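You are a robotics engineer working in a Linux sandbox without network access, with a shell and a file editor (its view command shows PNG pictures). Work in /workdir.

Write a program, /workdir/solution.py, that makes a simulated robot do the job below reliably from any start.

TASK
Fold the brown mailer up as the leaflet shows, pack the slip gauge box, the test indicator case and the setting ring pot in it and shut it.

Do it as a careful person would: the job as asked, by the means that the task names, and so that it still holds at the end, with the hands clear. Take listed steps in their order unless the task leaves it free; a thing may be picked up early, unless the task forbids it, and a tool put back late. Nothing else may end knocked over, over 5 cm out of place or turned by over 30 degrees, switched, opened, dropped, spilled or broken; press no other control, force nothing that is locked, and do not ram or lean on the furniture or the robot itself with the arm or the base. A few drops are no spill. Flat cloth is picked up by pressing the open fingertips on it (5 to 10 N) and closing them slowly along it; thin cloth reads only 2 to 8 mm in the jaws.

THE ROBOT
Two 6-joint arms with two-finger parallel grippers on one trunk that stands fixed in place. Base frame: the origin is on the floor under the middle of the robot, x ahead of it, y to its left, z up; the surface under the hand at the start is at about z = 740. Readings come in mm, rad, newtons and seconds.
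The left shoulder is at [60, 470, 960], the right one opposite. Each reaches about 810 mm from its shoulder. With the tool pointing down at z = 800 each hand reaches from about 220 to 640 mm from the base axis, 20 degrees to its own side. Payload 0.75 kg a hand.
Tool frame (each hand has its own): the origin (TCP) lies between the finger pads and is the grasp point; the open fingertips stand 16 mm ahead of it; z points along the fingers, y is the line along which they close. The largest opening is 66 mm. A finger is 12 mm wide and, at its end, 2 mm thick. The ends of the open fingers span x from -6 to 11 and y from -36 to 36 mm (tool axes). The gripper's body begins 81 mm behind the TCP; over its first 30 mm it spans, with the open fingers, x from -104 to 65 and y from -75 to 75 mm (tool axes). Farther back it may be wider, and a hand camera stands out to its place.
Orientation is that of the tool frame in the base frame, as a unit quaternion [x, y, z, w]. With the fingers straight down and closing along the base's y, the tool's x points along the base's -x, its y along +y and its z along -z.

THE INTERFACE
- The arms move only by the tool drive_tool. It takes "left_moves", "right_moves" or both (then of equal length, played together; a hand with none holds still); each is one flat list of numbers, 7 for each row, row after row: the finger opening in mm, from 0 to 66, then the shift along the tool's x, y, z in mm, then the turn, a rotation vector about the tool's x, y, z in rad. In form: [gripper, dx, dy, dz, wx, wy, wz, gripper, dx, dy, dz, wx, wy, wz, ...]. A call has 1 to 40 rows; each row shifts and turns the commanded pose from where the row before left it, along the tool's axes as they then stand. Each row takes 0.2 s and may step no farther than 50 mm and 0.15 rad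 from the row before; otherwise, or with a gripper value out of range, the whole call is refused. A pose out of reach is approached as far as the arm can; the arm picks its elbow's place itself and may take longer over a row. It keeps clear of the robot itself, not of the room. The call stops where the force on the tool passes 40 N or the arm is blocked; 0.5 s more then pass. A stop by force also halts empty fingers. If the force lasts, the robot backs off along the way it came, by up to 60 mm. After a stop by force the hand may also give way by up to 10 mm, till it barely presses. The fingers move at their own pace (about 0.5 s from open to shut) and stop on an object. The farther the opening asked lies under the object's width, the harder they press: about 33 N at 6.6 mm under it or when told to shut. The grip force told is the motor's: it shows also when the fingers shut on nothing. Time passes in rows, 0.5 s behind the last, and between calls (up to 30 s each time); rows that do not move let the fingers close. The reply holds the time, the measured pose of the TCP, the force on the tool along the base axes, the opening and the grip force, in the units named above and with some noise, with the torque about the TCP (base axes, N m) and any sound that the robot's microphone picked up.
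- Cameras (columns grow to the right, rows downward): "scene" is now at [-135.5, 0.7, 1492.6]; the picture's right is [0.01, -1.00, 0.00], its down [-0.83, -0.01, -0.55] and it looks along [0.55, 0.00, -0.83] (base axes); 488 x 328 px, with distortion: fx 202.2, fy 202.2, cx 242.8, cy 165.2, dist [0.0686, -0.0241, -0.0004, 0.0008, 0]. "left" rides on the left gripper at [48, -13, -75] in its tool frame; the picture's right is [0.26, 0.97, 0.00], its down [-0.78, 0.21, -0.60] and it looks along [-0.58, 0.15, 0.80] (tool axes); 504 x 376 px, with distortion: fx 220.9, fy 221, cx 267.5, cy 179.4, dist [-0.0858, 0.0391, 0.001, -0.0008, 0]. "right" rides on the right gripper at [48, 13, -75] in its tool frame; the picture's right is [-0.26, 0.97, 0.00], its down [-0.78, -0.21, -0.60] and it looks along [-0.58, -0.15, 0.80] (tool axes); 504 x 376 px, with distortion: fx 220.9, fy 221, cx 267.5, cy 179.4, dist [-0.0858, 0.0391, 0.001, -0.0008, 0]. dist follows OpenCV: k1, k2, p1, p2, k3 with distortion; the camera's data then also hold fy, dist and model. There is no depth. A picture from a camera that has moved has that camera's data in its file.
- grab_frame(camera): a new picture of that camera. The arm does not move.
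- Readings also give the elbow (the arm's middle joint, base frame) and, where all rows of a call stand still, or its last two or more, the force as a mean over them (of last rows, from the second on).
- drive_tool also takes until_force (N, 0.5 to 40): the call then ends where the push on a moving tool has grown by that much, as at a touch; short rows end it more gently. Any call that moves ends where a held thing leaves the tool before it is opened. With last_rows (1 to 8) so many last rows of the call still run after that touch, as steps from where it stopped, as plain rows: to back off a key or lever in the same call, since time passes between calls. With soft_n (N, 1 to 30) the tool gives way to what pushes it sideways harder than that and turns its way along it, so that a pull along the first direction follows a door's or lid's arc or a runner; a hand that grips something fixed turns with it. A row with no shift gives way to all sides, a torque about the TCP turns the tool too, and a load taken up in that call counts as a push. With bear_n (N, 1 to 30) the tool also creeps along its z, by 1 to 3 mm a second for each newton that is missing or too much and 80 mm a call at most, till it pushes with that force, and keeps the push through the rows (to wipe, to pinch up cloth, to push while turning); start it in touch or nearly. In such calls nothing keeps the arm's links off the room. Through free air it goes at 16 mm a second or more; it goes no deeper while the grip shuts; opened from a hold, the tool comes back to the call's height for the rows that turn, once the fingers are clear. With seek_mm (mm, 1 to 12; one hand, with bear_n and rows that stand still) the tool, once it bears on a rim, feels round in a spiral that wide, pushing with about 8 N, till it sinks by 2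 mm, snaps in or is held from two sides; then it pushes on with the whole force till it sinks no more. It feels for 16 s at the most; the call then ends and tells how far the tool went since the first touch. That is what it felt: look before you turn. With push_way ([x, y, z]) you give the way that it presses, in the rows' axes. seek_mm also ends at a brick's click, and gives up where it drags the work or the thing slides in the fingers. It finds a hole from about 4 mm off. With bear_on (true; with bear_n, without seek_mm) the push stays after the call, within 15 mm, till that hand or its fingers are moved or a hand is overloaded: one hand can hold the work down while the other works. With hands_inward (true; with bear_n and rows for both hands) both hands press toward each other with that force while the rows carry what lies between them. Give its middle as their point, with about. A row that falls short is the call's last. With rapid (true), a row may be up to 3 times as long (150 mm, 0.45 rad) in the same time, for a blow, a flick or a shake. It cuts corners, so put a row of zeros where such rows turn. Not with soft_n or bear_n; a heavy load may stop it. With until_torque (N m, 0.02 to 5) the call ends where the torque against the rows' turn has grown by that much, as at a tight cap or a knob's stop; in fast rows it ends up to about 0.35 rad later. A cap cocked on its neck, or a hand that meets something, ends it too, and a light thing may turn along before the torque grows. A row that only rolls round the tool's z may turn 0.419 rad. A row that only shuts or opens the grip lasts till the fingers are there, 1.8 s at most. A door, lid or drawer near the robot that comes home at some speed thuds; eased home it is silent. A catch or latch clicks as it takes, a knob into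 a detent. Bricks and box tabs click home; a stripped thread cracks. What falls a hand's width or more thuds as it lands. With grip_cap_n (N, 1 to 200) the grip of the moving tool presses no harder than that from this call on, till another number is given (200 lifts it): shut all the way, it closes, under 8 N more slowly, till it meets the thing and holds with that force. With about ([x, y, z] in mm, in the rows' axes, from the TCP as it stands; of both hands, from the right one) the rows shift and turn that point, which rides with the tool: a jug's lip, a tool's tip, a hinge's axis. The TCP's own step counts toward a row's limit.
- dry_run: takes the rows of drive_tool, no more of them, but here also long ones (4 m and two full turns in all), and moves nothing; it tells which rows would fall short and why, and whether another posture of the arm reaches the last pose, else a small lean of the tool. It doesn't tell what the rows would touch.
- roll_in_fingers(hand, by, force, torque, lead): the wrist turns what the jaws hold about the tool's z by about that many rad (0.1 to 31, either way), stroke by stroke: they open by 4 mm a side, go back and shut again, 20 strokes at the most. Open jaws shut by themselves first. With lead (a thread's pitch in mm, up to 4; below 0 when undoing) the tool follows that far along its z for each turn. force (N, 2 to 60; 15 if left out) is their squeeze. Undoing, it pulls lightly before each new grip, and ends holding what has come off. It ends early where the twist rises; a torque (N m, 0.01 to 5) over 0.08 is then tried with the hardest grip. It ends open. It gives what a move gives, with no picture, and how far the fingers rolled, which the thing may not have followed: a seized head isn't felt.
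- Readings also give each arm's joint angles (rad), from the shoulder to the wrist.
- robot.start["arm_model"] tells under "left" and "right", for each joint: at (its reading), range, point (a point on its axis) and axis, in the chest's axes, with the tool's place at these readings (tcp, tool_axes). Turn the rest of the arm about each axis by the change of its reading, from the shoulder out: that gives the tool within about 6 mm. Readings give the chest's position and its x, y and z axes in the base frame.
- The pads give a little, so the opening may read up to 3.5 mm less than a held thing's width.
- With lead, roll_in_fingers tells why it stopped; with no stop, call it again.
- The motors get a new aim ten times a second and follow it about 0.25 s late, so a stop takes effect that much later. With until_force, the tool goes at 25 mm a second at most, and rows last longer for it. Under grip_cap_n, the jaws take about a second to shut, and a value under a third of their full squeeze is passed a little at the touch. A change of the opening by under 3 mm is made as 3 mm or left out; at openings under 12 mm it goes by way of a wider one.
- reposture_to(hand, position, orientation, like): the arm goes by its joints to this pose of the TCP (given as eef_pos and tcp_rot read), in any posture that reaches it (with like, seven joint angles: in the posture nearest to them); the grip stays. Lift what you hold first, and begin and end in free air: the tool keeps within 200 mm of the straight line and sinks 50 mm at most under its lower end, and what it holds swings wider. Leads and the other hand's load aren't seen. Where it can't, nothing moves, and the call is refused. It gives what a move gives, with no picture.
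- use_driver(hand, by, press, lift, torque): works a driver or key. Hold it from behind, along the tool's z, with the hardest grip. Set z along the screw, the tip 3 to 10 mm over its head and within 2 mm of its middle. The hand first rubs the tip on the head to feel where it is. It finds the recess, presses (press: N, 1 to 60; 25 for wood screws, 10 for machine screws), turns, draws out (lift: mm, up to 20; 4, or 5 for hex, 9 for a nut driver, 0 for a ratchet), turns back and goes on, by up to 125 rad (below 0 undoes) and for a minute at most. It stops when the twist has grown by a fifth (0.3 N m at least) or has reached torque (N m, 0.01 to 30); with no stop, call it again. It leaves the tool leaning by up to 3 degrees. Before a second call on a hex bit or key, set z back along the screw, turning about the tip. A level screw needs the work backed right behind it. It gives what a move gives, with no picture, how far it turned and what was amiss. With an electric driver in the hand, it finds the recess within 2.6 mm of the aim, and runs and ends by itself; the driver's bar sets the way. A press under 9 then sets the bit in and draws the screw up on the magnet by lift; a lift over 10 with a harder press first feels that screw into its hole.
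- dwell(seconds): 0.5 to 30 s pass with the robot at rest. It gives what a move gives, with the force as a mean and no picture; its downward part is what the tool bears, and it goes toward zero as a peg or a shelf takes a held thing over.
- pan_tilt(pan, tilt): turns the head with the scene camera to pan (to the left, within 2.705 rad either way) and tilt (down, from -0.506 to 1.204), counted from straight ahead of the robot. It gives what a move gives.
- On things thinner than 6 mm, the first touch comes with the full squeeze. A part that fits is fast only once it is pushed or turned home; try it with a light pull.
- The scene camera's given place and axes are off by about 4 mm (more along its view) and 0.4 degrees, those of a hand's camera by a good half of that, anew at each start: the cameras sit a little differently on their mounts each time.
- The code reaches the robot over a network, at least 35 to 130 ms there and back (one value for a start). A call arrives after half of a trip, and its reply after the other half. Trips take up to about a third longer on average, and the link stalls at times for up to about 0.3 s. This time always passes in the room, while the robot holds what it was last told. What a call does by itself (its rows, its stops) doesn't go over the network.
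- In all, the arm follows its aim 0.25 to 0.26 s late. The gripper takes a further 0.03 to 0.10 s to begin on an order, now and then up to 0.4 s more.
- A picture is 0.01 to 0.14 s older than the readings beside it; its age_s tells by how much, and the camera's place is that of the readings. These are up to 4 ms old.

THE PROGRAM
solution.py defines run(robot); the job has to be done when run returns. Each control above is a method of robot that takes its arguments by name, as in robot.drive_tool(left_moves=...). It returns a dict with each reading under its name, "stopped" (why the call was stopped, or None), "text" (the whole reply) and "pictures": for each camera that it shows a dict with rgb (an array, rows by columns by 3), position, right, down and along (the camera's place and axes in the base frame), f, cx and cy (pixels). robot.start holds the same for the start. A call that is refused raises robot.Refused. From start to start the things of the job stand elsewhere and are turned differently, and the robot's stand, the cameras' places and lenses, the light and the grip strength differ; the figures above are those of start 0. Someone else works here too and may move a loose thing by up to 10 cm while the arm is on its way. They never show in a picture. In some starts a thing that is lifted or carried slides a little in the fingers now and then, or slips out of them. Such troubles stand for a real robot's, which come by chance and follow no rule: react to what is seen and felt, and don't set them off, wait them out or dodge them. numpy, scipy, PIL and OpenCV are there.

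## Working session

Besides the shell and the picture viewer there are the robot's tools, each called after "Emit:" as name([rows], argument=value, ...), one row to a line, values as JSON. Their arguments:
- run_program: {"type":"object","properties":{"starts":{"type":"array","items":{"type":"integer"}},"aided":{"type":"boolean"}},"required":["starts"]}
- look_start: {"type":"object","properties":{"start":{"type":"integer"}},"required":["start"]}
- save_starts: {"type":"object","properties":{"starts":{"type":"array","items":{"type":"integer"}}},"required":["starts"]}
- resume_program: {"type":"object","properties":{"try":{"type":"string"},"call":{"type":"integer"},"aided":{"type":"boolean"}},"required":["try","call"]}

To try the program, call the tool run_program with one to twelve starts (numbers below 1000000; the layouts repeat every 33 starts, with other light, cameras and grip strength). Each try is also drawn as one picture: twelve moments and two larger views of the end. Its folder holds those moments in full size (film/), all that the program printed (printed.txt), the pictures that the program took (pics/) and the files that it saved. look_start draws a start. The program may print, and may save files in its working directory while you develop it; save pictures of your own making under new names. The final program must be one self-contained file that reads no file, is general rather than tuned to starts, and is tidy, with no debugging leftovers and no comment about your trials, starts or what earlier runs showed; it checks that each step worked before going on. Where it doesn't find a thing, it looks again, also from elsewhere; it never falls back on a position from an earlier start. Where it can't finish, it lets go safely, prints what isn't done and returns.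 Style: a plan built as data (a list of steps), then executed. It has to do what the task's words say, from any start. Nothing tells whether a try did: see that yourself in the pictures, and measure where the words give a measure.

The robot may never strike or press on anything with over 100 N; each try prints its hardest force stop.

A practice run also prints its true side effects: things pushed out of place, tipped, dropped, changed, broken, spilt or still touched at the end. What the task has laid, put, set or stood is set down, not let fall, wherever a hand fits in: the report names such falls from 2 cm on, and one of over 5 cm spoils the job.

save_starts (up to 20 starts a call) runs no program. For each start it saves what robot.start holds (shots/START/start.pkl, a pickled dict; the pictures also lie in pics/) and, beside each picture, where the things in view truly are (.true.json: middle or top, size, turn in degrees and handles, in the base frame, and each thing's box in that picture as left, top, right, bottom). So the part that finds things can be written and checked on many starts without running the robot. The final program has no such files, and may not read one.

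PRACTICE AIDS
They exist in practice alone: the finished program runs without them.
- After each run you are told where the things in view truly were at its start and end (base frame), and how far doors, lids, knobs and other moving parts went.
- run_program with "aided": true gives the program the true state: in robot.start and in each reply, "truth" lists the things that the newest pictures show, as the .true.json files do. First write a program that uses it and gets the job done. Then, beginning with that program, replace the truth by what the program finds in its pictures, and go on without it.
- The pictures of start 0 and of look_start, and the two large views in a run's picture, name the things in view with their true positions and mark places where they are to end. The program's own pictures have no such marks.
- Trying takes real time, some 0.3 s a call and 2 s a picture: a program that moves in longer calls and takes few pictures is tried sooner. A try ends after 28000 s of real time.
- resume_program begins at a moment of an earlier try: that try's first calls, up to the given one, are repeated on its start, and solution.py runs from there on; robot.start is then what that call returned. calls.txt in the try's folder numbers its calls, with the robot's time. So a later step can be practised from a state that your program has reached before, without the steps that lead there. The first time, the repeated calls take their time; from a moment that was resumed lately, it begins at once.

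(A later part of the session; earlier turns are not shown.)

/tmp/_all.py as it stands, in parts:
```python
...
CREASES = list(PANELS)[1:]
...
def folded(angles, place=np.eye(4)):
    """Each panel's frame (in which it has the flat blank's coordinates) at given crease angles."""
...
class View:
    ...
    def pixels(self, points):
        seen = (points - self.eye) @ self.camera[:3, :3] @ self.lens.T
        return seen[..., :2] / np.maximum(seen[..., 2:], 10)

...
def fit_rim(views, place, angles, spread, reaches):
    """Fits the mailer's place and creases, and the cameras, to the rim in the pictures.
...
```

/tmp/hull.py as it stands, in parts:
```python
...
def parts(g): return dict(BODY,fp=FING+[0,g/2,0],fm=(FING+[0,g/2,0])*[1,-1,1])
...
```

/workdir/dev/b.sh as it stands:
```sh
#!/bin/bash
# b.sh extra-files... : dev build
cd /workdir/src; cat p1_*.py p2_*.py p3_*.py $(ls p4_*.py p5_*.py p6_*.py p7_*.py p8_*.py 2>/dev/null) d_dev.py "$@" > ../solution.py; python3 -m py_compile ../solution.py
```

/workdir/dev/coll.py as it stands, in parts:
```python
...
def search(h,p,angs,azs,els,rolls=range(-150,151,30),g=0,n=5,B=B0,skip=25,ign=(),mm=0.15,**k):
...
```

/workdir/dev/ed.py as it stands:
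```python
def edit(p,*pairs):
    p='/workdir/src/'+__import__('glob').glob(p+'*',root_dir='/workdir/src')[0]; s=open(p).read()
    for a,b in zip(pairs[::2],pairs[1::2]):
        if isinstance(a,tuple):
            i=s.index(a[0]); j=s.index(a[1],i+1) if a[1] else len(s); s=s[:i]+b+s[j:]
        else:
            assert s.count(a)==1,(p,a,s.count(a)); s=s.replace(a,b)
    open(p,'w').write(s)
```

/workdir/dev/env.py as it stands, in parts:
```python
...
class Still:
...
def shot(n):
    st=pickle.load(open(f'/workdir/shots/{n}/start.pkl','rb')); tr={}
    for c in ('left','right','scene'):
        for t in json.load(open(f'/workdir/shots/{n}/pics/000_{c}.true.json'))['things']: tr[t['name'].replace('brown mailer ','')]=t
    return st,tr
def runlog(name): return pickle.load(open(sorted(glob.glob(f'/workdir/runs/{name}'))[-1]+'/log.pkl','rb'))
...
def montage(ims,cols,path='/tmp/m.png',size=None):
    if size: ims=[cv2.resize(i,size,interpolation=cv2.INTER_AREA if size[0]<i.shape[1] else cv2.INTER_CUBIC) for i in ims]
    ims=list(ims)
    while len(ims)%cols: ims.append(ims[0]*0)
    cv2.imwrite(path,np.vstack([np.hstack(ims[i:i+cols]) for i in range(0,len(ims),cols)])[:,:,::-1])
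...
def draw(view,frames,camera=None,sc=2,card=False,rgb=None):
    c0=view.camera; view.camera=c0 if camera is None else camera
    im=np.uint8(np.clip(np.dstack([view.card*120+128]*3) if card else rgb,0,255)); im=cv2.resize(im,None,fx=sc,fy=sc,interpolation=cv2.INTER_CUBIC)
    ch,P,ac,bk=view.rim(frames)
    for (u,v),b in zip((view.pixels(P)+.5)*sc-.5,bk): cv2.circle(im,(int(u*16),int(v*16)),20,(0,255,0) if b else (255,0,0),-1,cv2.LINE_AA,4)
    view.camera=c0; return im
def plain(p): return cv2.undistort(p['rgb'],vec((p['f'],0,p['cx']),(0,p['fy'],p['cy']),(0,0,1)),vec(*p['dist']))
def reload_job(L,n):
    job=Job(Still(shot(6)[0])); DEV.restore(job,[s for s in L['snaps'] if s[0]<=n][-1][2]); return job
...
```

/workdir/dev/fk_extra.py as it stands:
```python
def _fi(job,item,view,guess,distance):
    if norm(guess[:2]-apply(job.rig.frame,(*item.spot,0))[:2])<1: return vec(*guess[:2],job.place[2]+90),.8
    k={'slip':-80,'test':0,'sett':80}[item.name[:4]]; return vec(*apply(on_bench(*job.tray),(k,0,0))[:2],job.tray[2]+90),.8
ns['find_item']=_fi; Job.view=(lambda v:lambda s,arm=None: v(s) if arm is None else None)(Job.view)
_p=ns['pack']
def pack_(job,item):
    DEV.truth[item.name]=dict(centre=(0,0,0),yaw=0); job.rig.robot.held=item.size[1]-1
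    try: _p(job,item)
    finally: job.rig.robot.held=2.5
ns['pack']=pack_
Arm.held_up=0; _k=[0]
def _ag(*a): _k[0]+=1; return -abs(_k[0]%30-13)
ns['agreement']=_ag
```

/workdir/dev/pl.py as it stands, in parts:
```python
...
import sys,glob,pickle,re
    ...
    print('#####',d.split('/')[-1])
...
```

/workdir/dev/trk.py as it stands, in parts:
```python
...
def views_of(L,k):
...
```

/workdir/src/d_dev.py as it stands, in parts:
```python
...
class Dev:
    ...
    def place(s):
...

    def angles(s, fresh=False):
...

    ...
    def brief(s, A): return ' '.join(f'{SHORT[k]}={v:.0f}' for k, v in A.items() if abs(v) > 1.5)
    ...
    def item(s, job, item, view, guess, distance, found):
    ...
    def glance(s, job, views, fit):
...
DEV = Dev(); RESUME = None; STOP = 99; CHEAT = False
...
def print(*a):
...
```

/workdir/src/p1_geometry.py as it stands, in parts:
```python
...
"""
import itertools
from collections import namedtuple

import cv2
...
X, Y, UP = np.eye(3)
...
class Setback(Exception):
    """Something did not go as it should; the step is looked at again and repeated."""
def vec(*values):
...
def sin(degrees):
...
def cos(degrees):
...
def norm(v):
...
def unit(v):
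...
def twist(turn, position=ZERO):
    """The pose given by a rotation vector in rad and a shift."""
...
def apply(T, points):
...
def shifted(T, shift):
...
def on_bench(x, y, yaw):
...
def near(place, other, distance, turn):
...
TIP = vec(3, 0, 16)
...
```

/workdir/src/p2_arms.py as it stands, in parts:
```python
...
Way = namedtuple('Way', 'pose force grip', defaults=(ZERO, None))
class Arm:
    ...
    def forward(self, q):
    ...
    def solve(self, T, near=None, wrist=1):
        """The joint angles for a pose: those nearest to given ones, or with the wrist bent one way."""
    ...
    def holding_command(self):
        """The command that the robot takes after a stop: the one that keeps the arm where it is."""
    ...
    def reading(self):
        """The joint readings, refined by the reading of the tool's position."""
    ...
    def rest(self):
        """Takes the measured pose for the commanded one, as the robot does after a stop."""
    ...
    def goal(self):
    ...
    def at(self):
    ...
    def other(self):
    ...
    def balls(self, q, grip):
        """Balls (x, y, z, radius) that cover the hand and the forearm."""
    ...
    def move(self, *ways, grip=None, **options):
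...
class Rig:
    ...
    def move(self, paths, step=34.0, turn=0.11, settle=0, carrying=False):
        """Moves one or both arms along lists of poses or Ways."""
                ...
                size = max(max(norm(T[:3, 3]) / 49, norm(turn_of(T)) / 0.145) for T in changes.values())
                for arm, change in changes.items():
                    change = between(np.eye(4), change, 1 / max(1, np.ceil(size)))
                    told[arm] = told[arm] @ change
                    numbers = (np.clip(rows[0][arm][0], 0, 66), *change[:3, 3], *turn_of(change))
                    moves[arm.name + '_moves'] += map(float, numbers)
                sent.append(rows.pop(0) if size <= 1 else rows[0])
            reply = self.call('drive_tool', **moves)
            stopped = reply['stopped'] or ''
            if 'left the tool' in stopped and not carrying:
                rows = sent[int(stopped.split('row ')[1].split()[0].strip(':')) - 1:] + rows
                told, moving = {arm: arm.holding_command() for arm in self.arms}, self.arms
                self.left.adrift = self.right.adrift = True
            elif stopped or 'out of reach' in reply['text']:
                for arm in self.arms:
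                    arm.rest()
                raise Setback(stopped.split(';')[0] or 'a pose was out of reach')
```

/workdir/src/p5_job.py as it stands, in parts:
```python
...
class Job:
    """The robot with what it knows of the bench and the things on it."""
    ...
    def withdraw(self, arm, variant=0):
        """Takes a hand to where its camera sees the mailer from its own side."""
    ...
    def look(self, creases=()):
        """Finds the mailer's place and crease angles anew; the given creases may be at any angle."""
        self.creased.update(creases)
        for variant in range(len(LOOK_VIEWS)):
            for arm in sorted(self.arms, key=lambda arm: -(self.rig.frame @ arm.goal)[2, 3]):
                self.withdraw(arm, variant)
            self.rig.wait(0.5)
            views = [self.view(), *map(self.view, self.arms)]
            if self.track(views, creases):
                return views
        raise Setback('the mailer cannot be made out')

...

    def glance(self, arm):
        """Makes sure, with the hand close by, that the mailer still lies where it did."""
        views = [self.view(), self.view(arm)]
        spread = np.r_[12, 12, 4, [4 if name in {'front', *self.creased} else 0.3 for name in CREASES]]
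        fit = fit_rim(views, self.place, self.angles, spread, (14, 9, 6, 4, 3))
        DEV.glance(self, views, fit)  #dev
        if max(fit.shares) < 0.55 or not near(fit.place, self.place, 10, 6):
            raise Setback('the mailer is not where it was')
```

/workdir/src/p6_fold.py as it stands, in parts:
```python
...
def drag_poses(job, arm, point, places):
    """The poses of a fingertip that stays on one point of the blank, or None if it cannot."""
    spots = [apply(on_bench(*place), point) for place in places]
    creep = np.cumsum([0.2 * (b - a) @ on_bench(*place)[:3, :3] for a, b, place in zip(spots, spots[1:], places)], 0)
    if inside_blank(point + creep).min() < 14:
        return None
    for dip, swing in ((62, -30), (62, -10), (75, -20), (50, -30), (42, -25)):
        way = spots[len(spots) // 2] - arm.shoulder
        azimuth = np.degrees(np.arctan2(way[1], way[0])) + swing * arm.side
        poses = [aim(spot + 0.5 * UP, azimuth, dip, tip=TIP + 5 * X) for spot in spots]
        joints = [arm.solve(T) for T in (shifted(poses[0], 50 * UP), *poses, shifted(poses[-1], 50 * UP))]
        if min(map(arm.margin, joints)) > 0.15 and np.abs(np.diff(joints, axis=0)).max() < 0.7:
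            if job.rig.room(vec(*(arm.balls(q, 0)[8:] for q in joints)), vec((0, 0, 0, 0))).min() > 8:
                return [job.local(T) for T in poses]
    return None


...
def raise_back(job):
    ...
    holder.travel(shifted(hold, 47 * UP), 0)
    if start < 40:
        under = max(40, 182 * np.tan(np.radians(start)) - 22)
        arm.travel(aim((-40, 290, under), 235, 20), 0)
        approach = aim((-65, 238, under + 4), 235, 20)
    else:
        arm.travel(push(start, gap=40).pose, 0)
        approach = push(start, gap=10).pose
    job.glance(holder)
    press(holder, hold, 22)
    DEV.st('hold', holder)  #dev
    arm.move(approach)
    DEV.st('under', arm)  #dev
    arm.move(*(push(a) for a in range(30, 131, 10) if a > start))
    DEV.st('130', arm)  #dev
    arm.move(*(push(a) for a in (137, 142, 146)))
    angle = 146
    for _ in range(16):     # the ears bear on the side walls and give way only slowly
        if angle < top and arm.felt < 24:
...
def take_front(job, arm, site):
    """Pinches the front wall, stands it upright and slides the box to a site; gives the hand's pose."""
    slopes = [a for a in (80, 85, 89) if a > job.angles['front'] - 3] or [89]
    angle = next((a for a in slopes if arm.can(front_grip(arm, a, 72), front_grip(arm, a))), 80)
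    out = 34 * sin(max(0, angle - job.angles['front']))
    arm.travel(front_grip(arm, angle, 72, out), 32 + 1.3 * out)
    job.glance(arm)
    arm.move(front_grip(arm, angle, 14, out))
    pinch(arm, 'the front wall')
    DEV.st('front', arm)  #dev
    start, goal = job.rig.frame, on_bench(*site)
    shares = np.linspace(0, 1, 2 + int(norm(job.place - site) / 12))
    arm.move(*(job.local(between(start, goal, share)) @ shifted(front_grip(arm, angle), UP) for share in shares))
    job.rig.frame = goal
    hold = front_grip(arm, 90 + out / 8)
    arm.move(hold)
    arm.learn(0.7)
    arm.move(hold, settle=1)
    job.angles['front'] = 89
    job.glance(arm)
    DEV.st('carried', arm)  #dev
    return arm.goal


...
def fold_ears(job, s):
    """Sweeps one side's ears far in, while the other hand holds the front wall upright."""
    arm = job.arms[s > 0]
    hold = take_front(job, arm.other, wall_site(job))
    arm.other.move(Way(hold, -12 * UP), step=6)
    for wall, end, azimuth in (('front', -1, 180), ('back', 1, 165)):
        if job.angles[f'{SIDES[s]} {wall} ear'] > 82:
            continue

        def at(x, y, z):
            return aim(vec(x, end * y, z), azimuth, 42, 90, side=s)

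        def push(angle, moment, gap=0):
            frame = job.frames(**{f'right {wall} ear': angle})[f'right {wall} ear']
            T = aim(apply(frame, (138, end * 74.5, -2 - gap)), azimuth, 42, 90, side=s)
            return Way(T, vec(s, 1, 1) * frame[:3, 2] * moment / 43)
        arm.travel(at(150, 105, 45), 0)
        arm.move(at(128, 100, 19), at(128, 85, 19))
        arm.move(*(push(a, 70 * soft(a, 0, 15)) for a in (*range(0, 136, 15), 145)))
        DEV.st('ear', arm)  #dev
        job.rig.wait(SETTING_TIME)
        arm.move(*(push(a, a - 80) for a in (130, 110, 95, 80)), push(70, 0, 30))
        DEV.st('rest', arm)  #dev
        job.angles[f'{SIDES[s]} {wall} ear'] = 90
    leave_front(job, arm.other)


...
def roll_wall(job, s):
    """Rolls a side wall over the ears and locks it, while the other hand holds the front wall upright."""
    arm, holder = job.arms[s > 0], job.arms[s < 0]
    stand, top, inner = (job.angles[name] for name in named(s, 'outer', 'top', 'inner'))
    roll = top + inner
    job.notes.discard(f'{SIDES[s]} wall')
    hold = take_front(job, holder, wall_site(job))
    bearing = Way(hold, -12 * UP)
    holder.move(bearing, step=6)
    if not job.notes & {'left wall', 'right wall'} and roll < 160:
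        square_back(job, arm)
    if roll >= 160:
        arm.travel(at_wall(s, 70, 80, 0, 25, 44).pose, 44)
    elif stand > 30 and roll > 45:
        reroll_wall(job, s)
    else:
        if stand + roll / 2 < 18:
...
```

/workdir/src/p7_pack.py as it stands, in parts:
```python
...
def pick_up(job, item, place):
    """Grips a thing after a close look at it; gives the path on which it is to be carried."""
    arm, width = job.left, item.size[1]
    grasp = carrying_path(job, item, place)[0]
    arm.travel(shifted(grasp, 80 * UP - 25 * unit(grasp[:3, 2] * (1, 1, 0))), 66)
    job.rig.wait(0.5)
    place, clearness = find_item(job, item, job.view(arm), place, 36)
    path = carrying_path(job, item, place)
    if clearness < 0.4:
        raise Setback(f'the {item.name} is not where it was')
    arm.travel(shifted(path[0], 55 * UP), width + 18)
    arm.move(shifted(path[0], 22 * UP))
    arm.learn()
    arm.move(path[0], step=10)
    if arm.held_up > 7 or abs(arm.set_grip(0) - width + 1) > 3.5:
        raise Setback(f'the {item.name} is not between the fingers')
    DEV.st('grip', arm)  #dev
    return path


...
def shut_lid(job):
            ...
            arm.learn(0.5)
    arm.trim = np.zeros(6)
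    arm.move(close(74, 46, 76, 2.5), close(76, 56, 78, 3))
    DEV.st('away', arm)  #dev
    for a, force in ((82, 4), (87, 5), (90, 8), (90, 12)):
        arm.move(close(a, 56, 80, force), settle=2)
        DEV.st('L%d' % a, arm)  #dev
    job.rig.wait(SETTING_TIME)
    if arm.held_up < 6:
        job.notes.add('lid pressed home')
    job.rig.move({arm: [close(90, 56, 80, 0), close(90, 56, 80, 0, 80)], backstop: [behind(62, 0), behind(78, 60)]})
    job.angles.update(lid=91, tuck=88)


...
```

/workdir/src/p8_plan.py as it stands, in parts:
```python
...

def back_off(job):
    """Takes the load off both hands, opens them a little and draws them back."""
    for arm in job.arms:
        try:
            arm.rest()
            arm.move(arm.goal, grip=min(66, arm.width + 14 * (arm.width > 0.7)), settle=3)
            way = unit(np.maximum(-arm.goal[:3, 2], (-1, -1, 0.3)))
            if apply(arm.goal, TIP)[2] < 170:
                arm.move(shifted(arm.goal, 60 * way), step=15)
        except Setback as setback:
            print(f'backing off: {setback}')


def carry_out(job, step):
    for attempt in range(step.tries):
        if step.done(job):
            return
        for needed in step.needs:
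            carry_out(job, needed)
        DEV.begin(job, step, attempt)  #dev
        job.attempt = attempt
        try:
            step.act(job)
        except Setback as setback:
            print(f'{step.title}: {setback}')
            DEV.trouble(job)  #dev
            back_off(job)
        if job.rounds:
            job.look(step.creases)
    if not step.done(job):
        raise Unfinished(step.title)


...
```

```bash
cd /workdir; python3 dev/pl.py 077 -v -g ' front | carried ' | grep -v "F=90 B=9. lfe\|lfe=" | cut -c1-75 | awk '/####/{n=0} n++<3'; python3 - <<'E'
exec(open('/workdir/dev/env.py').read())
L=runlog('077_start46')
for l in L['log'][490:499]:
    r=l[3]; t={t['name']:t for t in r.get('truth',[])}.get('setting ring pot'); print(l[0],l[1],r.get('left_eef_pos'),r.get('left_grip_width'),t and t['centre'])
L=runlog('077_start34'); job=reload_job(L,87); r=L['log'][86][3]; job.rig.reply=r; a=job.left; q=a.reading(); B=a.balls(q,0); c=B[:,:3]
print(np.c_[B,np.hypot(np.maximum(c[:,0]-165,0),np.maximum(c[:,2]-850,0))-B[:,3]][8:].round(),r['left_elbow'])
E
cat > dev/shg.py <<'E'
import sys; A=sys.argv[1:]; sys.argv=sys.argv[:1]; __name__='x'
exec(open('/workdir/dev/trk.py').read())
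job=Job(Still(shot(6)[0])); DEV.glance=lambda j,v,f:setattr(DEV,'fit',f); ims=[]
for a in A:
    r,n=a.split(':'); L=runlog(r); k=[k for k in L['looks'] if k['n']==int(n)][0]
    job.place=k['place']; job.angles=dict(k['angles']); job.creased=set(k['creased']); job.notes=k['notes']
    V=views_of(L,k); W=list(V); job.view=lambda a=None:W.pop(0)
    try: job.glance(job.left)
    except Setback as e: print(e)
    f=DEV.fit; print(a,f.place-job.place,f.shares,DEV.brief(f.angles))
    for v,i,c in zip(V,k['pics'],f.cameras):
        im=draw(v,folded(f.angles,on_bench(*f.place)),c,3,rgb=plain(L['pics'][i])); u,w=(v.pixels(vec(*f.place[:2],780))*3).astype(int); h=200
        ims.append(cv2.copyMakeBorder(im,400,400,400,400,0)[w+400-h:w+400+h,u+400-h:u+400+h] if L['pics'][i]['cam']=='scene' else im)
montage(ims,2,size=(600,480))
E
python3 dev/shg.py 077_start46:470
```

```text
##### 077_start33
175 == break the front and back creases  t=252
230  front l -51,-69,21 e1,11,10 F1,-1,7 g1.9 box1,-5,0 t0 F=76 B=96 lbe=-4
##### 077_start34
237 !! Stopped (slide the blank between the hands). Not done: slide the bla
##### 077_start35
162 == break the front and back creases  t=236
217  front l -51,-74,17 e1,6,6 F0,-1,5 g2.0 box2,-11,1 t0 F=76 B=94 lbe=-42
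##### 077_start37
164 == break the front and back creases  t=241
218  front l -51,-72,17 e1,8,5 F1,-2,6 g1.9 box-0,-11,0 t0 F=77 B=93 lbe=-4
##### 077_start38
202 == break the front and back creases  t=286
257  front l -54,-71,19 e-2,9,8 F0,2,8 g2.2 box0,-9,0 t0 F=75 B=96 lbe=-41
##### 077_start40
164 == break the front and back creases  t=236
219  front l -52,-70,23 e0,10,12 F-1,3,9 g2.1 box1,-6,1 t0 F=75 B=96 lbe=-4
##### 077_start41
174 == break the front and back creases  t=256
229  front l -51,-72,16 e1,8,5 F1,-2,5 g3.5 box-0,-8,2 t0 F=72 B=94 lbe=-42
##### 077_start46
175 == break the front and back creases  t=254
230  front l -52,-71,20 e1,8,8 F1,-2,6 g1.9 box0,-12,0 t0 F=77 B=96 lbe=-42
491 dwell [306.6, 220.4, 845.9] 65.4 [314.0, 254.0, 754.0]
492 grab_frame None None [314.0, 254.0, 754.0]
493 drive_tool [307.3, 244.4, 820.6] 59.5 [331.0, 239.0, 754.0]
494 drive_tool [307.2, 244.9, 787.5] 59.5 [356.0, 216.0, 754.0]
495 drive_tool [304.9, 245.0, 765.0] 59.5 [356.0, 216.0, 754.0]
496 drive_tool [304.3, 246.1, 763.6] 0.0 [356.0, 216.0, 754.0]
497 grab_frame None None [356.0, 216.0, 754.0]
498 grab_frame None None [356.0, 216.0, 754.0]
499 grab_frame None None [356.0, 216.0, 754.0]
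[[ 203.  -92.  848.   34.    4.]
 [ 236.  -94.  849.   34.   37.]
 [ 270.  -96.  850.   34.   71.]
 [ 303.  -98.  851.   34.  104.]
 [ 249. -138.  911.   42.   62.]
 [ 256.  -57.  821.   33.   58.]
 [ 253.  -72.  880.   46.   47.]
 [ 254.  -46.  928.   46.   72.]
 [ 160.  206. 1078.   42.  186.]
 [ 179.  157. 1050.   42.  159.]
 [ 198.  107. 1022.   42.  133.]
 [ 216.   58.  993.   42.  110.]
 [ 235.    9.  965.   42.   93.]] [160.0, 206.2, 1079.0]
the mailer is not where it was
077_start46:470 [12.9  0.   0.2] [np.float64(0.9444444444444444), np.float64(0.4536082474226804)] F=86 B=92 lfe=91 lbe=88 lo=91 lt=85 li=101 rfe=96 rbe=87 ro=89 rt=87 ri=101
```

View /tmp/m.png

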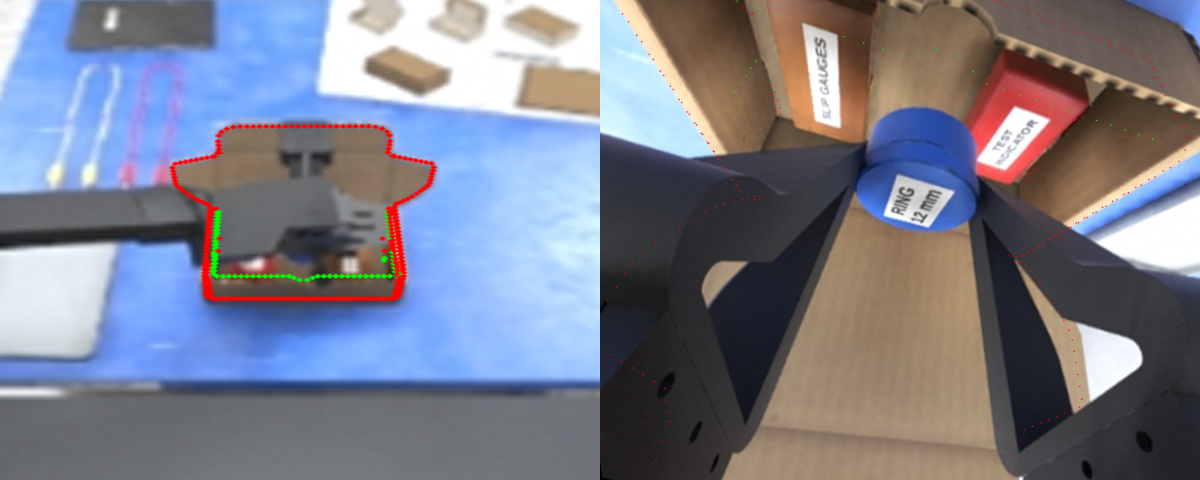

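```bash
cd /workdir; python3 - <<'E'
exec(open('/workdir/dev/env.py').read()); exec(open('/tmp/hull.py').read())
def rooms(a,T,q):
    q=a.solve(T,q); B=a.balls(q,0); c=B[:,:3]; m=(np.hypot(np.maximum(c[:,0]-165,0),np.maximum(c[:,2]-850,0))-B[:,3])
    ex=min((np.hypot(np.maximum(W[:,0]-175,0),np.maximum(W[:,2]-833,0)).min().round(),k) for k,P in parts(0).items() for W in [apply(T,P)])
    return m[8:].min().round(),ex,a.offsets.round(3)
L=runlog('077_start34'); job=reload_job(L,87); a=job.left
for n in (87,108):
    r=L['log'][n-1][3]; job.rig.reply=r; q=a.reading(); print('measured',rooms(a,a.forward(q),q))
    S=[s for s in L['log'] if s[0]==n][0]; job.rig.reply=L['log'][n-2][3]; T=a.holding_command()
    print(job.rig.reply['left_eef_pos'])
    for row in np.reshape(S[2]['left_moves'],(-1,7)):
        T=T@twist(row[4:],row[1:4]); print(T[:3,3],rooms(a,T,q)[:2])
print(np.degrees(a.offsets))
E
python3 dev/pl.py 077 34 -f 192 | cut -c1-150;  python3 dev/pl.py 077 -g 'adjust' | cut -c1-150
```

```text
measured (np.float64(4.0), (np.float64(3.0), 'rail'), array([-0., -0., -0.,  0.,  0., -0.]))
[249.9, -138.4, 770.8]
[ 253.4 -146.   786.1] (np.float64(8.0), (np.float64(6.0), 'rail'))
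[ 253.9 -147.1  783.4] (np.float64(7.0), (np.float64(6.0), 'rail'))
[ 251.2 -139.9  771.6] (np.float64(3.0), (np.float64(2.0), 'rail'))
[ 249.8 -135.7  763.7] (np.float64(1.0), (np.float64(1.0), 'rail'))
measured (np.float64(5.0), (np.float64(4.0), 'rail'), array([-0., -0., -0.,  0.,  0., -0.]))
[252.4, -136.7, 768.8]
[ 256.  -144.3  784.1] (np.float64(10.0), (np.float64(8.0), 'rail'))
[ 256.4 -145.4  781.4] (np.float64(9.0), (np.float64(8.0), 'rail'))
[ 253.7 -138.1  769.6] (np.float64(5.0), (np.float64(5.0), 'rail'))
[ 252.3 -133.9  761.6] (np.float64(4.0), (np.float64(3.0), 'rail'))
[-0.7 -0.  -0.1  1.1  2.4 -1. ]
##### 077_start34
192 !! slide the blank between the hands: a pose was out of reach
207 look [ 296.8 -255.3  -70.7] err [ 1.2 -0.2 -0.2] [95. 96. 93.]  | err 
207 == slide the blank between the hands 6 t=284
221 look [ 347.  -168.6 -103.2] err [ 0.3  0.6 -0.8] [94. 95. 94.]  | err 
221 == slide the blank between the hands 7 t=304
235 look [ 387.2  -54.8 -146.8] err [-0.4  0.4 -0.4] [95. 90. 94.]  | err 
237 !! Stopped (slide the blank between the hands). Not done: slide the blank between the hands; get to know the arms at the site; break the front and
237 real 411 s, cpu 15 s, pics 84
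##### 077_start33
52 adjust n 15 rms 1.25 [ 0.8  0.5 -0.1 -5.2  1.7 -1.6] [ 1.5 -0.1  0.  -1.1 -2.7 -0. ] [5.1 7.8 1.2]
168 adjust n 31 rms 1.38 [ 0.7  0.4 -0.1 -5.2  1.7 -1.7] [ 1.2  0.3 -0.3 -1.1 -2.7 -0.3] [3.1 6.8 0.8]
##### 077_start34
57 adjust n 16 rms 0.65 [-0.7 -0.  -0.1  1.1  2.4 -1. ] [ 0.5 -0.2  0.3 -0.2  0.3  0.8] [-4.4  0.9  0.6]
##### 077_start35
40 adjust n 11 rms 0.67 [-0.6  0.4 -0.2 -0.4  3.  -1.1] [ 0.9  0.1 -0.1 -0.9  0.6  0.7] [-3.1  2.9  0.5]
155 adjust n 27 rms 0.84 [-0.6  0.3 -0.2 -0.3  3.  -1.3] [ 0.8  0.2 -0.2 -0.8  0.6  0.8] [-5.1  2.2  0.9]
##### 077_start37
55 adjust n 16 rms 0.79 [ 2.3  0.9 -1.3 -3.7 -1.6  1.1] [-1.4  0.1 -0.1  1.6  1.7 -0.1] [-1.  -4.9 -0.9]
157 adjust n 32 rms 1.08 [ 2.3  0.7 -1.2 -3.7 -1.7  1. ] [-1.6 -0.   0.   1.7  1.6 -0.2] [ 2.3 -5.6 -1.5]
##### 077_start38
52 adjust n 15 rms 0.65 [-0.2  0.1 -0.1 -1.1 -1.8 -0.6] [-0.5  0.1 -0.2  3.4 -3.9  1.5] [12.1  4.6  0.3]
195 adjust n 31 rms 1.06 [-0.2 -0.1  0.2 -1.2 -1.9 -0.7] [-0.7 -0.1 -0.1  3.5 -3.9  1.4] [9.9 3.7 0.4]
##### 077_start40
55 adjust n 16 rms 0.63 [-0.1 -0.   0.2  1.   0.8  0.5] [ 0.8 -0.1  0.4 -2.6  1.2  1.5] [-6.9 -1.6 -0.6]
157 adjust n 32 rms 0.67 [-0.1 -0.1  0.4  1.1  0.7  0.4] [ 0.7 -0.   0.4 -2.6  1.2  1.4] [-5.8 -2.9  0.3]
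##### 077_start41
52 adjust n 15 rms 0.83 [ 0.1 -0.1  0.1  1.9 -2.4  6.7] [-0.2  0.   0.2 -2.1  0.7  0.7] [-0.7 -6.5 -0.5]
167 adjust n 31 rms 0.86 [ 0.  -0.2  0.2  1.9 -2.4  6.7] [-0.2  0.2  0.1 -2.1  0.7  0.7] [ 1.9 -5.5 -0.3]
##### 077_start46
52 adjust n 15 rms 0.87 [ 0.9  0.3 -0.1 -3.5  2.4  0.1] [-1.6 -0.  -0.1  5.2  1.6 -0. ] [-5.5  4.4  0.5]
168 adjust n 31 rms 1.01 [ 0.9  0.1  0.  -3.5  2.4 -0. ] [-1.7 -0.1 -0.   5.3  1.5 -0.2] [-5.4  3.9  0.3]
```

```bash
cd /workdir; python3 - <<'E'
exec(open('/workdir/dev/env.py').read()); np.set_printoptions(precision=2)
L=runlog('077_start40')
for l in L['log'][219:234]:
    r=l[3]
    if 'left_eef_pos' in r: print(l[0],l[1],{k:np.reshape(v,(-1,7))[:2].tolist().__repr__()[:0] or len(v)//7 for k,v in l[2].items() if 'moves' in k},r['left_eef_pos'],r['left_joint angles'],r['left_grip_width'],r['stopped'],'reach' in r['text'])
for n in (221,222,228,229): 
    l=L['log'][n-1]; print(n,np.reshape(l[2].get('left_moves',[]),(-1,7))[:4])
E
```

```text
220 drive_tool {'left_moves': 15} [358.5, -28.4, 780.5] [1.054, 0.826, 0.0, 1.267, -0.096, 0.747, 2.634] 2.1 None False
221 drive_tool {'left_moves': 3} [364.2, -29.5, 780.1] [0.977, 0.908, 0.0, 1.084, 0.164, 0.965, 2.442] 2.1 None False
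222 drive_tool {'left_moves': 2} [363.0, -29.6, 780.1] [0.979, 0.911, 0.0, 1.082, 0.168, 0.97, 2.452] 2.1 None False
228 drive_tool {'left_moves': 4} [362.6, -29.9, 780.3] [0.979, 0.909, 0.0, 1.082, 0.168, 0.97, 2.442] 16.3 None True
229 drive_tool {'right_moves': 4} [362.6, -29.9, 780.3] [0.979, 0.909, 0.0, 1.082, 0.168, 0.97, 2.442] 16.3 None False
230 drive_tool {'right_moves': 1} [362.6, -29.9, 780.3] [0.979, 0.909, 0.0, 1.082, 0.168, 0.97, 2.442] 16.3 None False
231 reposture_to {} [362.6, -29.9, 780.3] [0.979, 0.909, 0.0, 1.082, 0.168, 0.97, 2.442] 16.3 None False
232 drive_tool {'left_moves': 4} [363.4, -29.2, 780.2] [0.979, 0.909, 0.0, 1.082, 0.161, 0.97, 2.452] 30.4 None False
233 drive_tool {'left_moves': 4} [348.8, -12.0, 817.8] [0.984, 0.768, 0.0, 1.22, 0.161, 0.976, 2.459] 30.4 None False
234 drive_tool {'right_moves': 4} [348.6, -11.7, 817.9] [0.984, 0.768, 0.0, 1.222, 0.161, 0.977, 2.459] 30.4 None False
221 [[ 0.   -1.31 -3.07  0.9  -0.07  0.   -0.02]
 [ 0.   -0.67 -2.3   0.62 -0.07 -0.   -0.02]
 [ 0.   -0.62 -2.26  0.46 -0.07 -0.   -0.02]]
222 [[ 0.   -2.07  7.23  5.37 -0.01 -0.01 -0.01]
 [ 0.    0.   -0.    0.    0.    0.    0.  ]]
228 [[16.1  0.  -0.  -0.   0.   0.   0. ]
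 [16.1  0.   0.   0.   0.   0.   0. ]
 [16.1  0.   0.   0.   0.   0.   0. ]
 [16.1  0.   0.   0.   0.   0.   0. ]]
229 []
```

```bash
cd /workdir; python3 - <<'E'
exec(open('/workdir/dev/env.py').read())
import re
for d in sorted(glob.glob('runs/077*')):
    L=pickle.load(open(d+'/log.pkl','rb')); o=[]; t=''
    for i,(_,l) in enumerate(L['lines']):
        if '==' in l: t=l.split('== ')[1]
        if ' carried ' in l and t[:4] in('fold','roll'):
            g=L['lines'][i-1][1]; a,b,c=[np.array(x.split(),float) for x in re.findall(r'\[([^\]]*)\]',g)]; o.append('%.0f,%.0f,%.0f~%.0f,%.0f,%.0f'%(*a,*c))
    print(d[-2:],*o,sep='  ')
E
python3 dev/pl.py 077 -v -g ' down | L90|rock.*click|stall| held ' | cut -c1-64 | awk '/####/{printf "\n%s\n",$0;next}{printf "%s %s %s %s| ",$2,$5,$6,$8}' | sed 's/rock [^|]*| //g'
```

```text
33  3,1,-0~0,1,-0  1,-0,-0~0,-0,-0  4,-1,-0~2,-2,-0  6,1,0~0,1,-0
34
35  4,-1,-0~1,-1,1  -1,-3,-0~-2,-4,-0  -0,-1,-0~-1,-3,-0  6,0,0~1,-1,-0
37  2,-2,1~0,0,0  4,0,-0~0,-1,-2  6,0,1~2,-1,-0  5,2,1~-1,0,0
38  4,-1,-0~1,-0,0  4,-2,0~1,-2,-1  4,1,-0~2,1,-1  5,2,-0~-0,3,-1
40
41  4,0,0~3,0,1  3,2,-0~1,0,-0  3,2,0~1,0,-0  7,2,0~2,0,-0
46  4,3,0~1,3,1  4,-0,-0~2,-1,0  5,0,-0~2,-1,0  5,3,0~-0,2,0

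##### 077_start33
held e-0,-7,-0 F2,4,14 box-0,-1,-1| down e-0,0,2 F-5,-4,3 box-1,-0,-1| down e2,-1,2 F1,0,4 box-1,-1,-1| down e1,-0,3 F-6,-3,5 box-1,-1,-1| L90 e-4,6,2 F-5,-2,15 box-2,-2,-2| L90 e-4,6,1 F-6,-4,20 box-2,-2,-2| 
##### 077_start34

##### 077_start35
held e0,-10,-1 F-2,3,13 box1,-0,0| down e0,1,1 F-5,-3,2 box1,-1,1| down e2,-0,-0 F1,1,-0 box1,-0,1| down e-0,1,1 F-6,-2,2 box0,-0,1| L90 e-2,4,2 F-3,-2,18 box0,-3,-2| L90 e-2,4,1 F-2,-1,17 box0,-3,-2| 
##### 077_start37
held e0,-9,-1 F-2,3,10 box-0,-0,-1| down e0,2,1 F-5,-3,2 box-0,-3,-0| down e0,-1,0 F1,1,1 box-0,-2,-1| !! setting ring stopped| down e2,3,6 F-7,-4,8 box-0,-1,-0| L90 e-2,7,4 F-7,-4,16 box-0,-4,-2| L90 e-2,7,4 F-6,-3,20 box-0,-4,-2| 
##### 077_start38
held e-1,-5,-2 F-1,3,10 box0,-1,0| down e0,1,0 F-5,-2,1 box0,0,0| down e2,-1,1 F1,-1,3 box-0,-0,0| down e4,2,5 F-5,-3,5 box0,0,0| L90 e-5,6,3 F-7,-4,17 box-3,-1,-3| L90 e-5,7,3 F-5,-3,18 box-3,-1,-3| 
##### 077_start40
held e1,-10,-1 F-0,3,11 box-1,0,-0| 
##### 077_start41
held e1,-8,-1 F1,5,12 box-0,-1,0| down e-2,2,-0 F-5,-1,0 box-0,-1,1| down e1,-0,1 F1,-0,3 box0,-2,1| down e2,1,5 F-3,-2,3 box0,-2,1| L90 e-3,5,2 F-6,-3,18 box-1,-5,-2| L90 e-3,5,2 F-4,-3,19 box-1,-5,-2| 
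##### 077_start46
held e2,-9,-0 F-1,4,12 box-1,-0,-1| down e0,-1,-0 F-4,-1,1 box0,0,0| down e1,-1,-0 F1,0,2 box0,-0,0| 
```

```bash
cd /workdir; python3 - <<'E'
exec(open('dev/ed.py').read())
edit('p1',"import itertools\n","import itertools\nimport re\n")
edit('p2',("            stopped = reply['stopped'] or ''",None),"""            stopped = reply['stopped'] or ''
            shortfalls = vec((0, 0), *re.findall(r'short by ([\\d.]+) mm and ([\\d.]+) rad', reply['text']))
            if 'left the tool' in stopped and not carrying:
                rows = sent[int(re.search(r'row (\\d+)', stopped)[1]) - 1:] + rows
                told, moving = {arm: arm.holding_command() for arm in self.arms}, self.arms
            elif stopped or (shortfalls > (5, 0.09)).any():
                for arm in self.arms:
                    arm.rest()
                raise Setback(stopped.split(';')[0] or 'a pose was out of reach')
            if stopped or shortfalls.any():
                self.left.adrift = self.right.adrift = True
""")
edit('p6',"vec((0, 0, 0, 0))).min() > 8:","vec((0, 0, 0, 0))).min() > 24:",
"""    job.angles['front'] = 89
    job.glance(arm)
""","""    job.angles['front'] = 89
""","""    arm.other.move(Way(hold, -12 * UP), step=6)
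""","""    job.glance(arm.other)
    arm.other.move(Way(hold, -12 * UP), step=6)
""","""    bearing = Way(hold, -12 * UP)
""","""    job.glance(holder)
    bearing = Way(hold, -12 * UP)
""")
edit('p5',("    def glance(self",None),'''    def glance(self, arm):
        """Makes sure, with the hand close by, that the mailer still lies where it did."""
        spread = np.r_[12, 12, 4, [3 if name in {'front', *self.creased} else 0.3 for name in CREASES]]
        for camera in (None, arm):
            view = self.view(camera)
            fit = fit_rim([view], self.place, self.angles, spread, (6, 4, 3, 3))
            DEV.glance(self, [view], fit)  #dev
            if fit.shares[0] > 0.7 and fit.count > 25 and near(fit.place, self.place, 9, 5):
                return
        raise Setback('the mailer is not where it was')

    def back_off(self):
        """Takes the load off both hands, opens them a little and draws them back."""
        for arm in self.arms:
            arm.trim = np.zeros(6)
            start, back = arm.at, unit(np.maximum(-arm.at[:3, 2], (-1, -1, 0.3)))
            with contextlib.suppress(Setback):
                arm.move(start, grip=min(66, arm.width + 14 * (arm.width > 0.7)), settle=3)
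            for way in (back, UP) if apply(start, TIP)[2] < 170 else ():
                with contextlib.suppress(Setback):
                    arm.move(shifted(start, 65 * way), step=15)
                    break
''',"""            for arm in sorted(self.arms, key=lambda arm: -(self.rig.frame @ arm.goal)[2, 3]):
                self.withdraw(arm, variant)
""","""            try:
                for arm in sorted(self.arms, key=lambda arm: -arm.goal[2, 3]):
                    self.withdraw(arm, variant)
            except Setback:
                self.back_off()
                continue
""")
edit('p1',"import itertools\n","import contextlib\nimport itertools\n")
edit('p8',("def back_off(job):","def carry_out"),"","            back_off(job)\n        if job.rounds","            job.back_off()\n        if job.rounds","            back_off(job)\n            print","            job.back_off()\n            print","tries=8","tries=10")
edit('p7',"if arm.held_up < 6:","if arm.held_up < 7.5:","    if clearness < 0.4:\n        raise Setback(f'the {item.name} is not where","    if clearness < 0.33:\n        raise Setback(f'the {item.name} is not where")
E
cat > dev/gl.py <<'E'
"""glances (runs with two views a glance): share, count, shift at the true and at displaced places"""
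import sys; A=sys.argv[1:]; sys.argv=sys.argv[:1]; __name__='x'
exec(open('/workdir/dev/trk.py').read())
rng=np.random.default_rng(0); R={}
for d in sorted(sum((glob.glob(f'/workdir/runs/{r}*') for r in A),[])):
    L=pickle.load(open(d+'/log.pkl','rb'))
    for k in L['looks']:
        if k['kind']!='glance': continue
        for v,i in zip(views_of(L,k),k['pics']):
          o=[]
          for far in (0,1,1):
            a=rng.uniform(0,360); pl=k['place']+far*(vec(cos(a),sin(a),0)*rng.uniform(18,100)+(0,0,rng.uniform(-10,10)))
            f=fit_rim([v],pl,k['angles'],np.r_[12,12,4,[3 if c in k['creased'] or c=='front' else .3 for c in CREASES]],(6,4,3,3))
            o.append((f.shares[0],f.count,norm((f.place-pl)[:2]),abs(f.place[2]-pl[2])))
          R.setdefault((k['tag'][:14],L['pics'][i]['cam']=='scene'),[]).append(np.array(o))
for key,v in R.items():
    v=np.array(v); t=v[:,0]; m=v[:,1:].reshape(-1,4); ok=lambda x:(x[:,0]>.7)&(x[:,1]>25)&(x[:,2]<9)&(x[:,3]<5)
    print(key,len(t),'ok',ok(t).sum(),'min share %.2f count %d max shift %.0f'%(t[:,0].min(),t[:,1].min(),t[:,2].max()),'missed',ok(m).sum(),m[ok(m)][:3].tolist().__repr__()[:0])
E
dev/b.sh; python3 dev/gl.py 077 > /tmp/a.txt & python3 dev/fk.py 1 5 6 11 16 31 25 21 | cut -c1-250| sed 's/leaf \[[^]]*\] tray \[[^]]*\]//'; wait; cat /tmp/a.txt
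```

```text
1 t 731  [340. 360. 180.] drags 3 {'blank betwee:arms': -4, 'back wall up:bench': -5, 'ings in and :stand': 3}
5 t 733  [388. 360.   0.] drags 3 {'blank betwee:arms': -5, 'back wall up:bench': -3, 'ings in and :stand': 3}
6 t 734  [286. 324. 180.] drags 3 {'back wall up:bench': -3, 'back wall up:leaf': 1, 'ings in and :stand': 3}
11 t 721  [388. 318.   0.] drags 2 {'back wall up:bench': -5, 'ings in and :stand': 3}
16 t 713  [346. 360.   0.] drags 2 {'back wall up:bench': -3, 'ings in and :stand': 3}
31 t 734  [388. 360.   0.] drags 3 {'back wall up:bench': -5, 'ings in and :stand': 3}
25 t 740  [334. 360. 180.] drags 4 {'back wall up:bench': -4, 'ings in and :stand': 3}
21 t 749  [352. 360.   0.] drags 4 {'back wall up:bench': -2, 'ings in and :stand': 3}
('slide the blan', True) 29 ok 29 min share 0.90 count 145 max shift 4 missed 0 
('slide the blan', False) 29 ok 29 min share 0.77 count 35 max shift 2 missed 0 
('break the fron', True) 7 ok 7 min share 0.87 count 151 max shift 3 missed 0 
('break the fron', False) 7 ok 0 min share 0.54 count 14 max shift 1 missed 0 
('stand the back', True) 7 ok 7 min share 0.92 count 216 max shift 3 missed 0 
('stand the back', False) 7 ok 7 min share 0.73 count 71 max shift 3 missed 0 
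('turn the box t', True) 14 ok 12 min share 0.85 count 204 max shift 12 missed 0 
('turn the box t', False) 14 ok 11 min share 0.00 count 0 max shift 8 missed 0 
('fold the left ', True) 12 ok 12 min share 0.89 count 207 max shift 5 missed 0 
('fold the left ', False) 12 ok 8 min share 0.88 count 17 max shift 5 missed 0 
('fold the right', True) 12 ok 12 min share 0.93 count 201 max shift 7 missed 0 
('fold the right', False) 12 ok 9 min share 0.67 count 18 max shift 4 missed 0 
('roll the right', True) 12 ok 12 min share 0.92 count 210 max shift 6 missed 0 
('roll the right', False) 12 ok 9 min share 0.70 count 16 max shift 4 missed 0 
('roll the left ', True) 12 ok 12 min share 0.91 count 243 max shift 5 missed 0 
('roll the left ', False) 12 ok 0 min share 0.47 count 8 max shift 3 missed 0 
('bring the box ', True) 12 ok 12 min share 0.90 count 237 max shift 6 missed 0 
('bring the box ', False) 12 ok 3 min share 0.33 count 6 max shift 5 missed 0 
('pack the slip ', True) 6 ok 6 min share 0.91 count 274 max shift 8 missed 0 
('pack the slip ', False) 6 ok 0 min share 0.48 count 31 max shift 5 missed 0 
('pack the test ', True) 6 ok 6 min share 0.90 count 310 max shift 8 missed 0 
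('pack the test ', False) 6 ok 0 min share 0.19 count 11 max shift 3 missed 0 
('pack the setti', True) 8 ok 8 min share 0.93 count 248 max shift 8 missed 0 
('pack the setti', False) 8 ok 5 min share 0.68 count 59 max shift 2 missed 0 
('crease the tuc', True) 5 ok 5 min share 0.92 count 387 max shift 7 missed 0 
('crease the tuc', False) 5 ok 5 min share 0.94 count 214 max shift 3 missed 0 
('fold the wings', True) 5 ok 5 min share 0.93 count 421 max shift 5 missed 0 
('fold the wings', False) 5 ok 4 min share 0.62 count 65 max shift 8 missed 0 
('shut the lid', True) 5 ok 5 min share 0.89 count 362 max shift 4 missed 0 
('shut the lid', False) 5 ok 5 min share 1.00 count 81 max shift 1 missed 0 
('clear the tray', True) 5 ok 5 min share 0.92 count 323 max shift 5 missed 0 
('clear the tray', False) 5 ok 4 min share 0.66 count 108 max shift 9 missed 0 
```

```bash
cd /workdir; sed -i 's/near(fit.place, self.place, 9, 5)/near(fit.place, self.place, 12, 6)/' src/p5_job.py; dev/b.sh; python3 dev/fk.py 10 | cut -c1-100; cp -r src /tmp/src_078
```

```text
10 t 713 leaf [880.  15. -20.] tray [481.7 171.    1.5] [388. 360.   0.] drags 2 {'back wall up:benc
```

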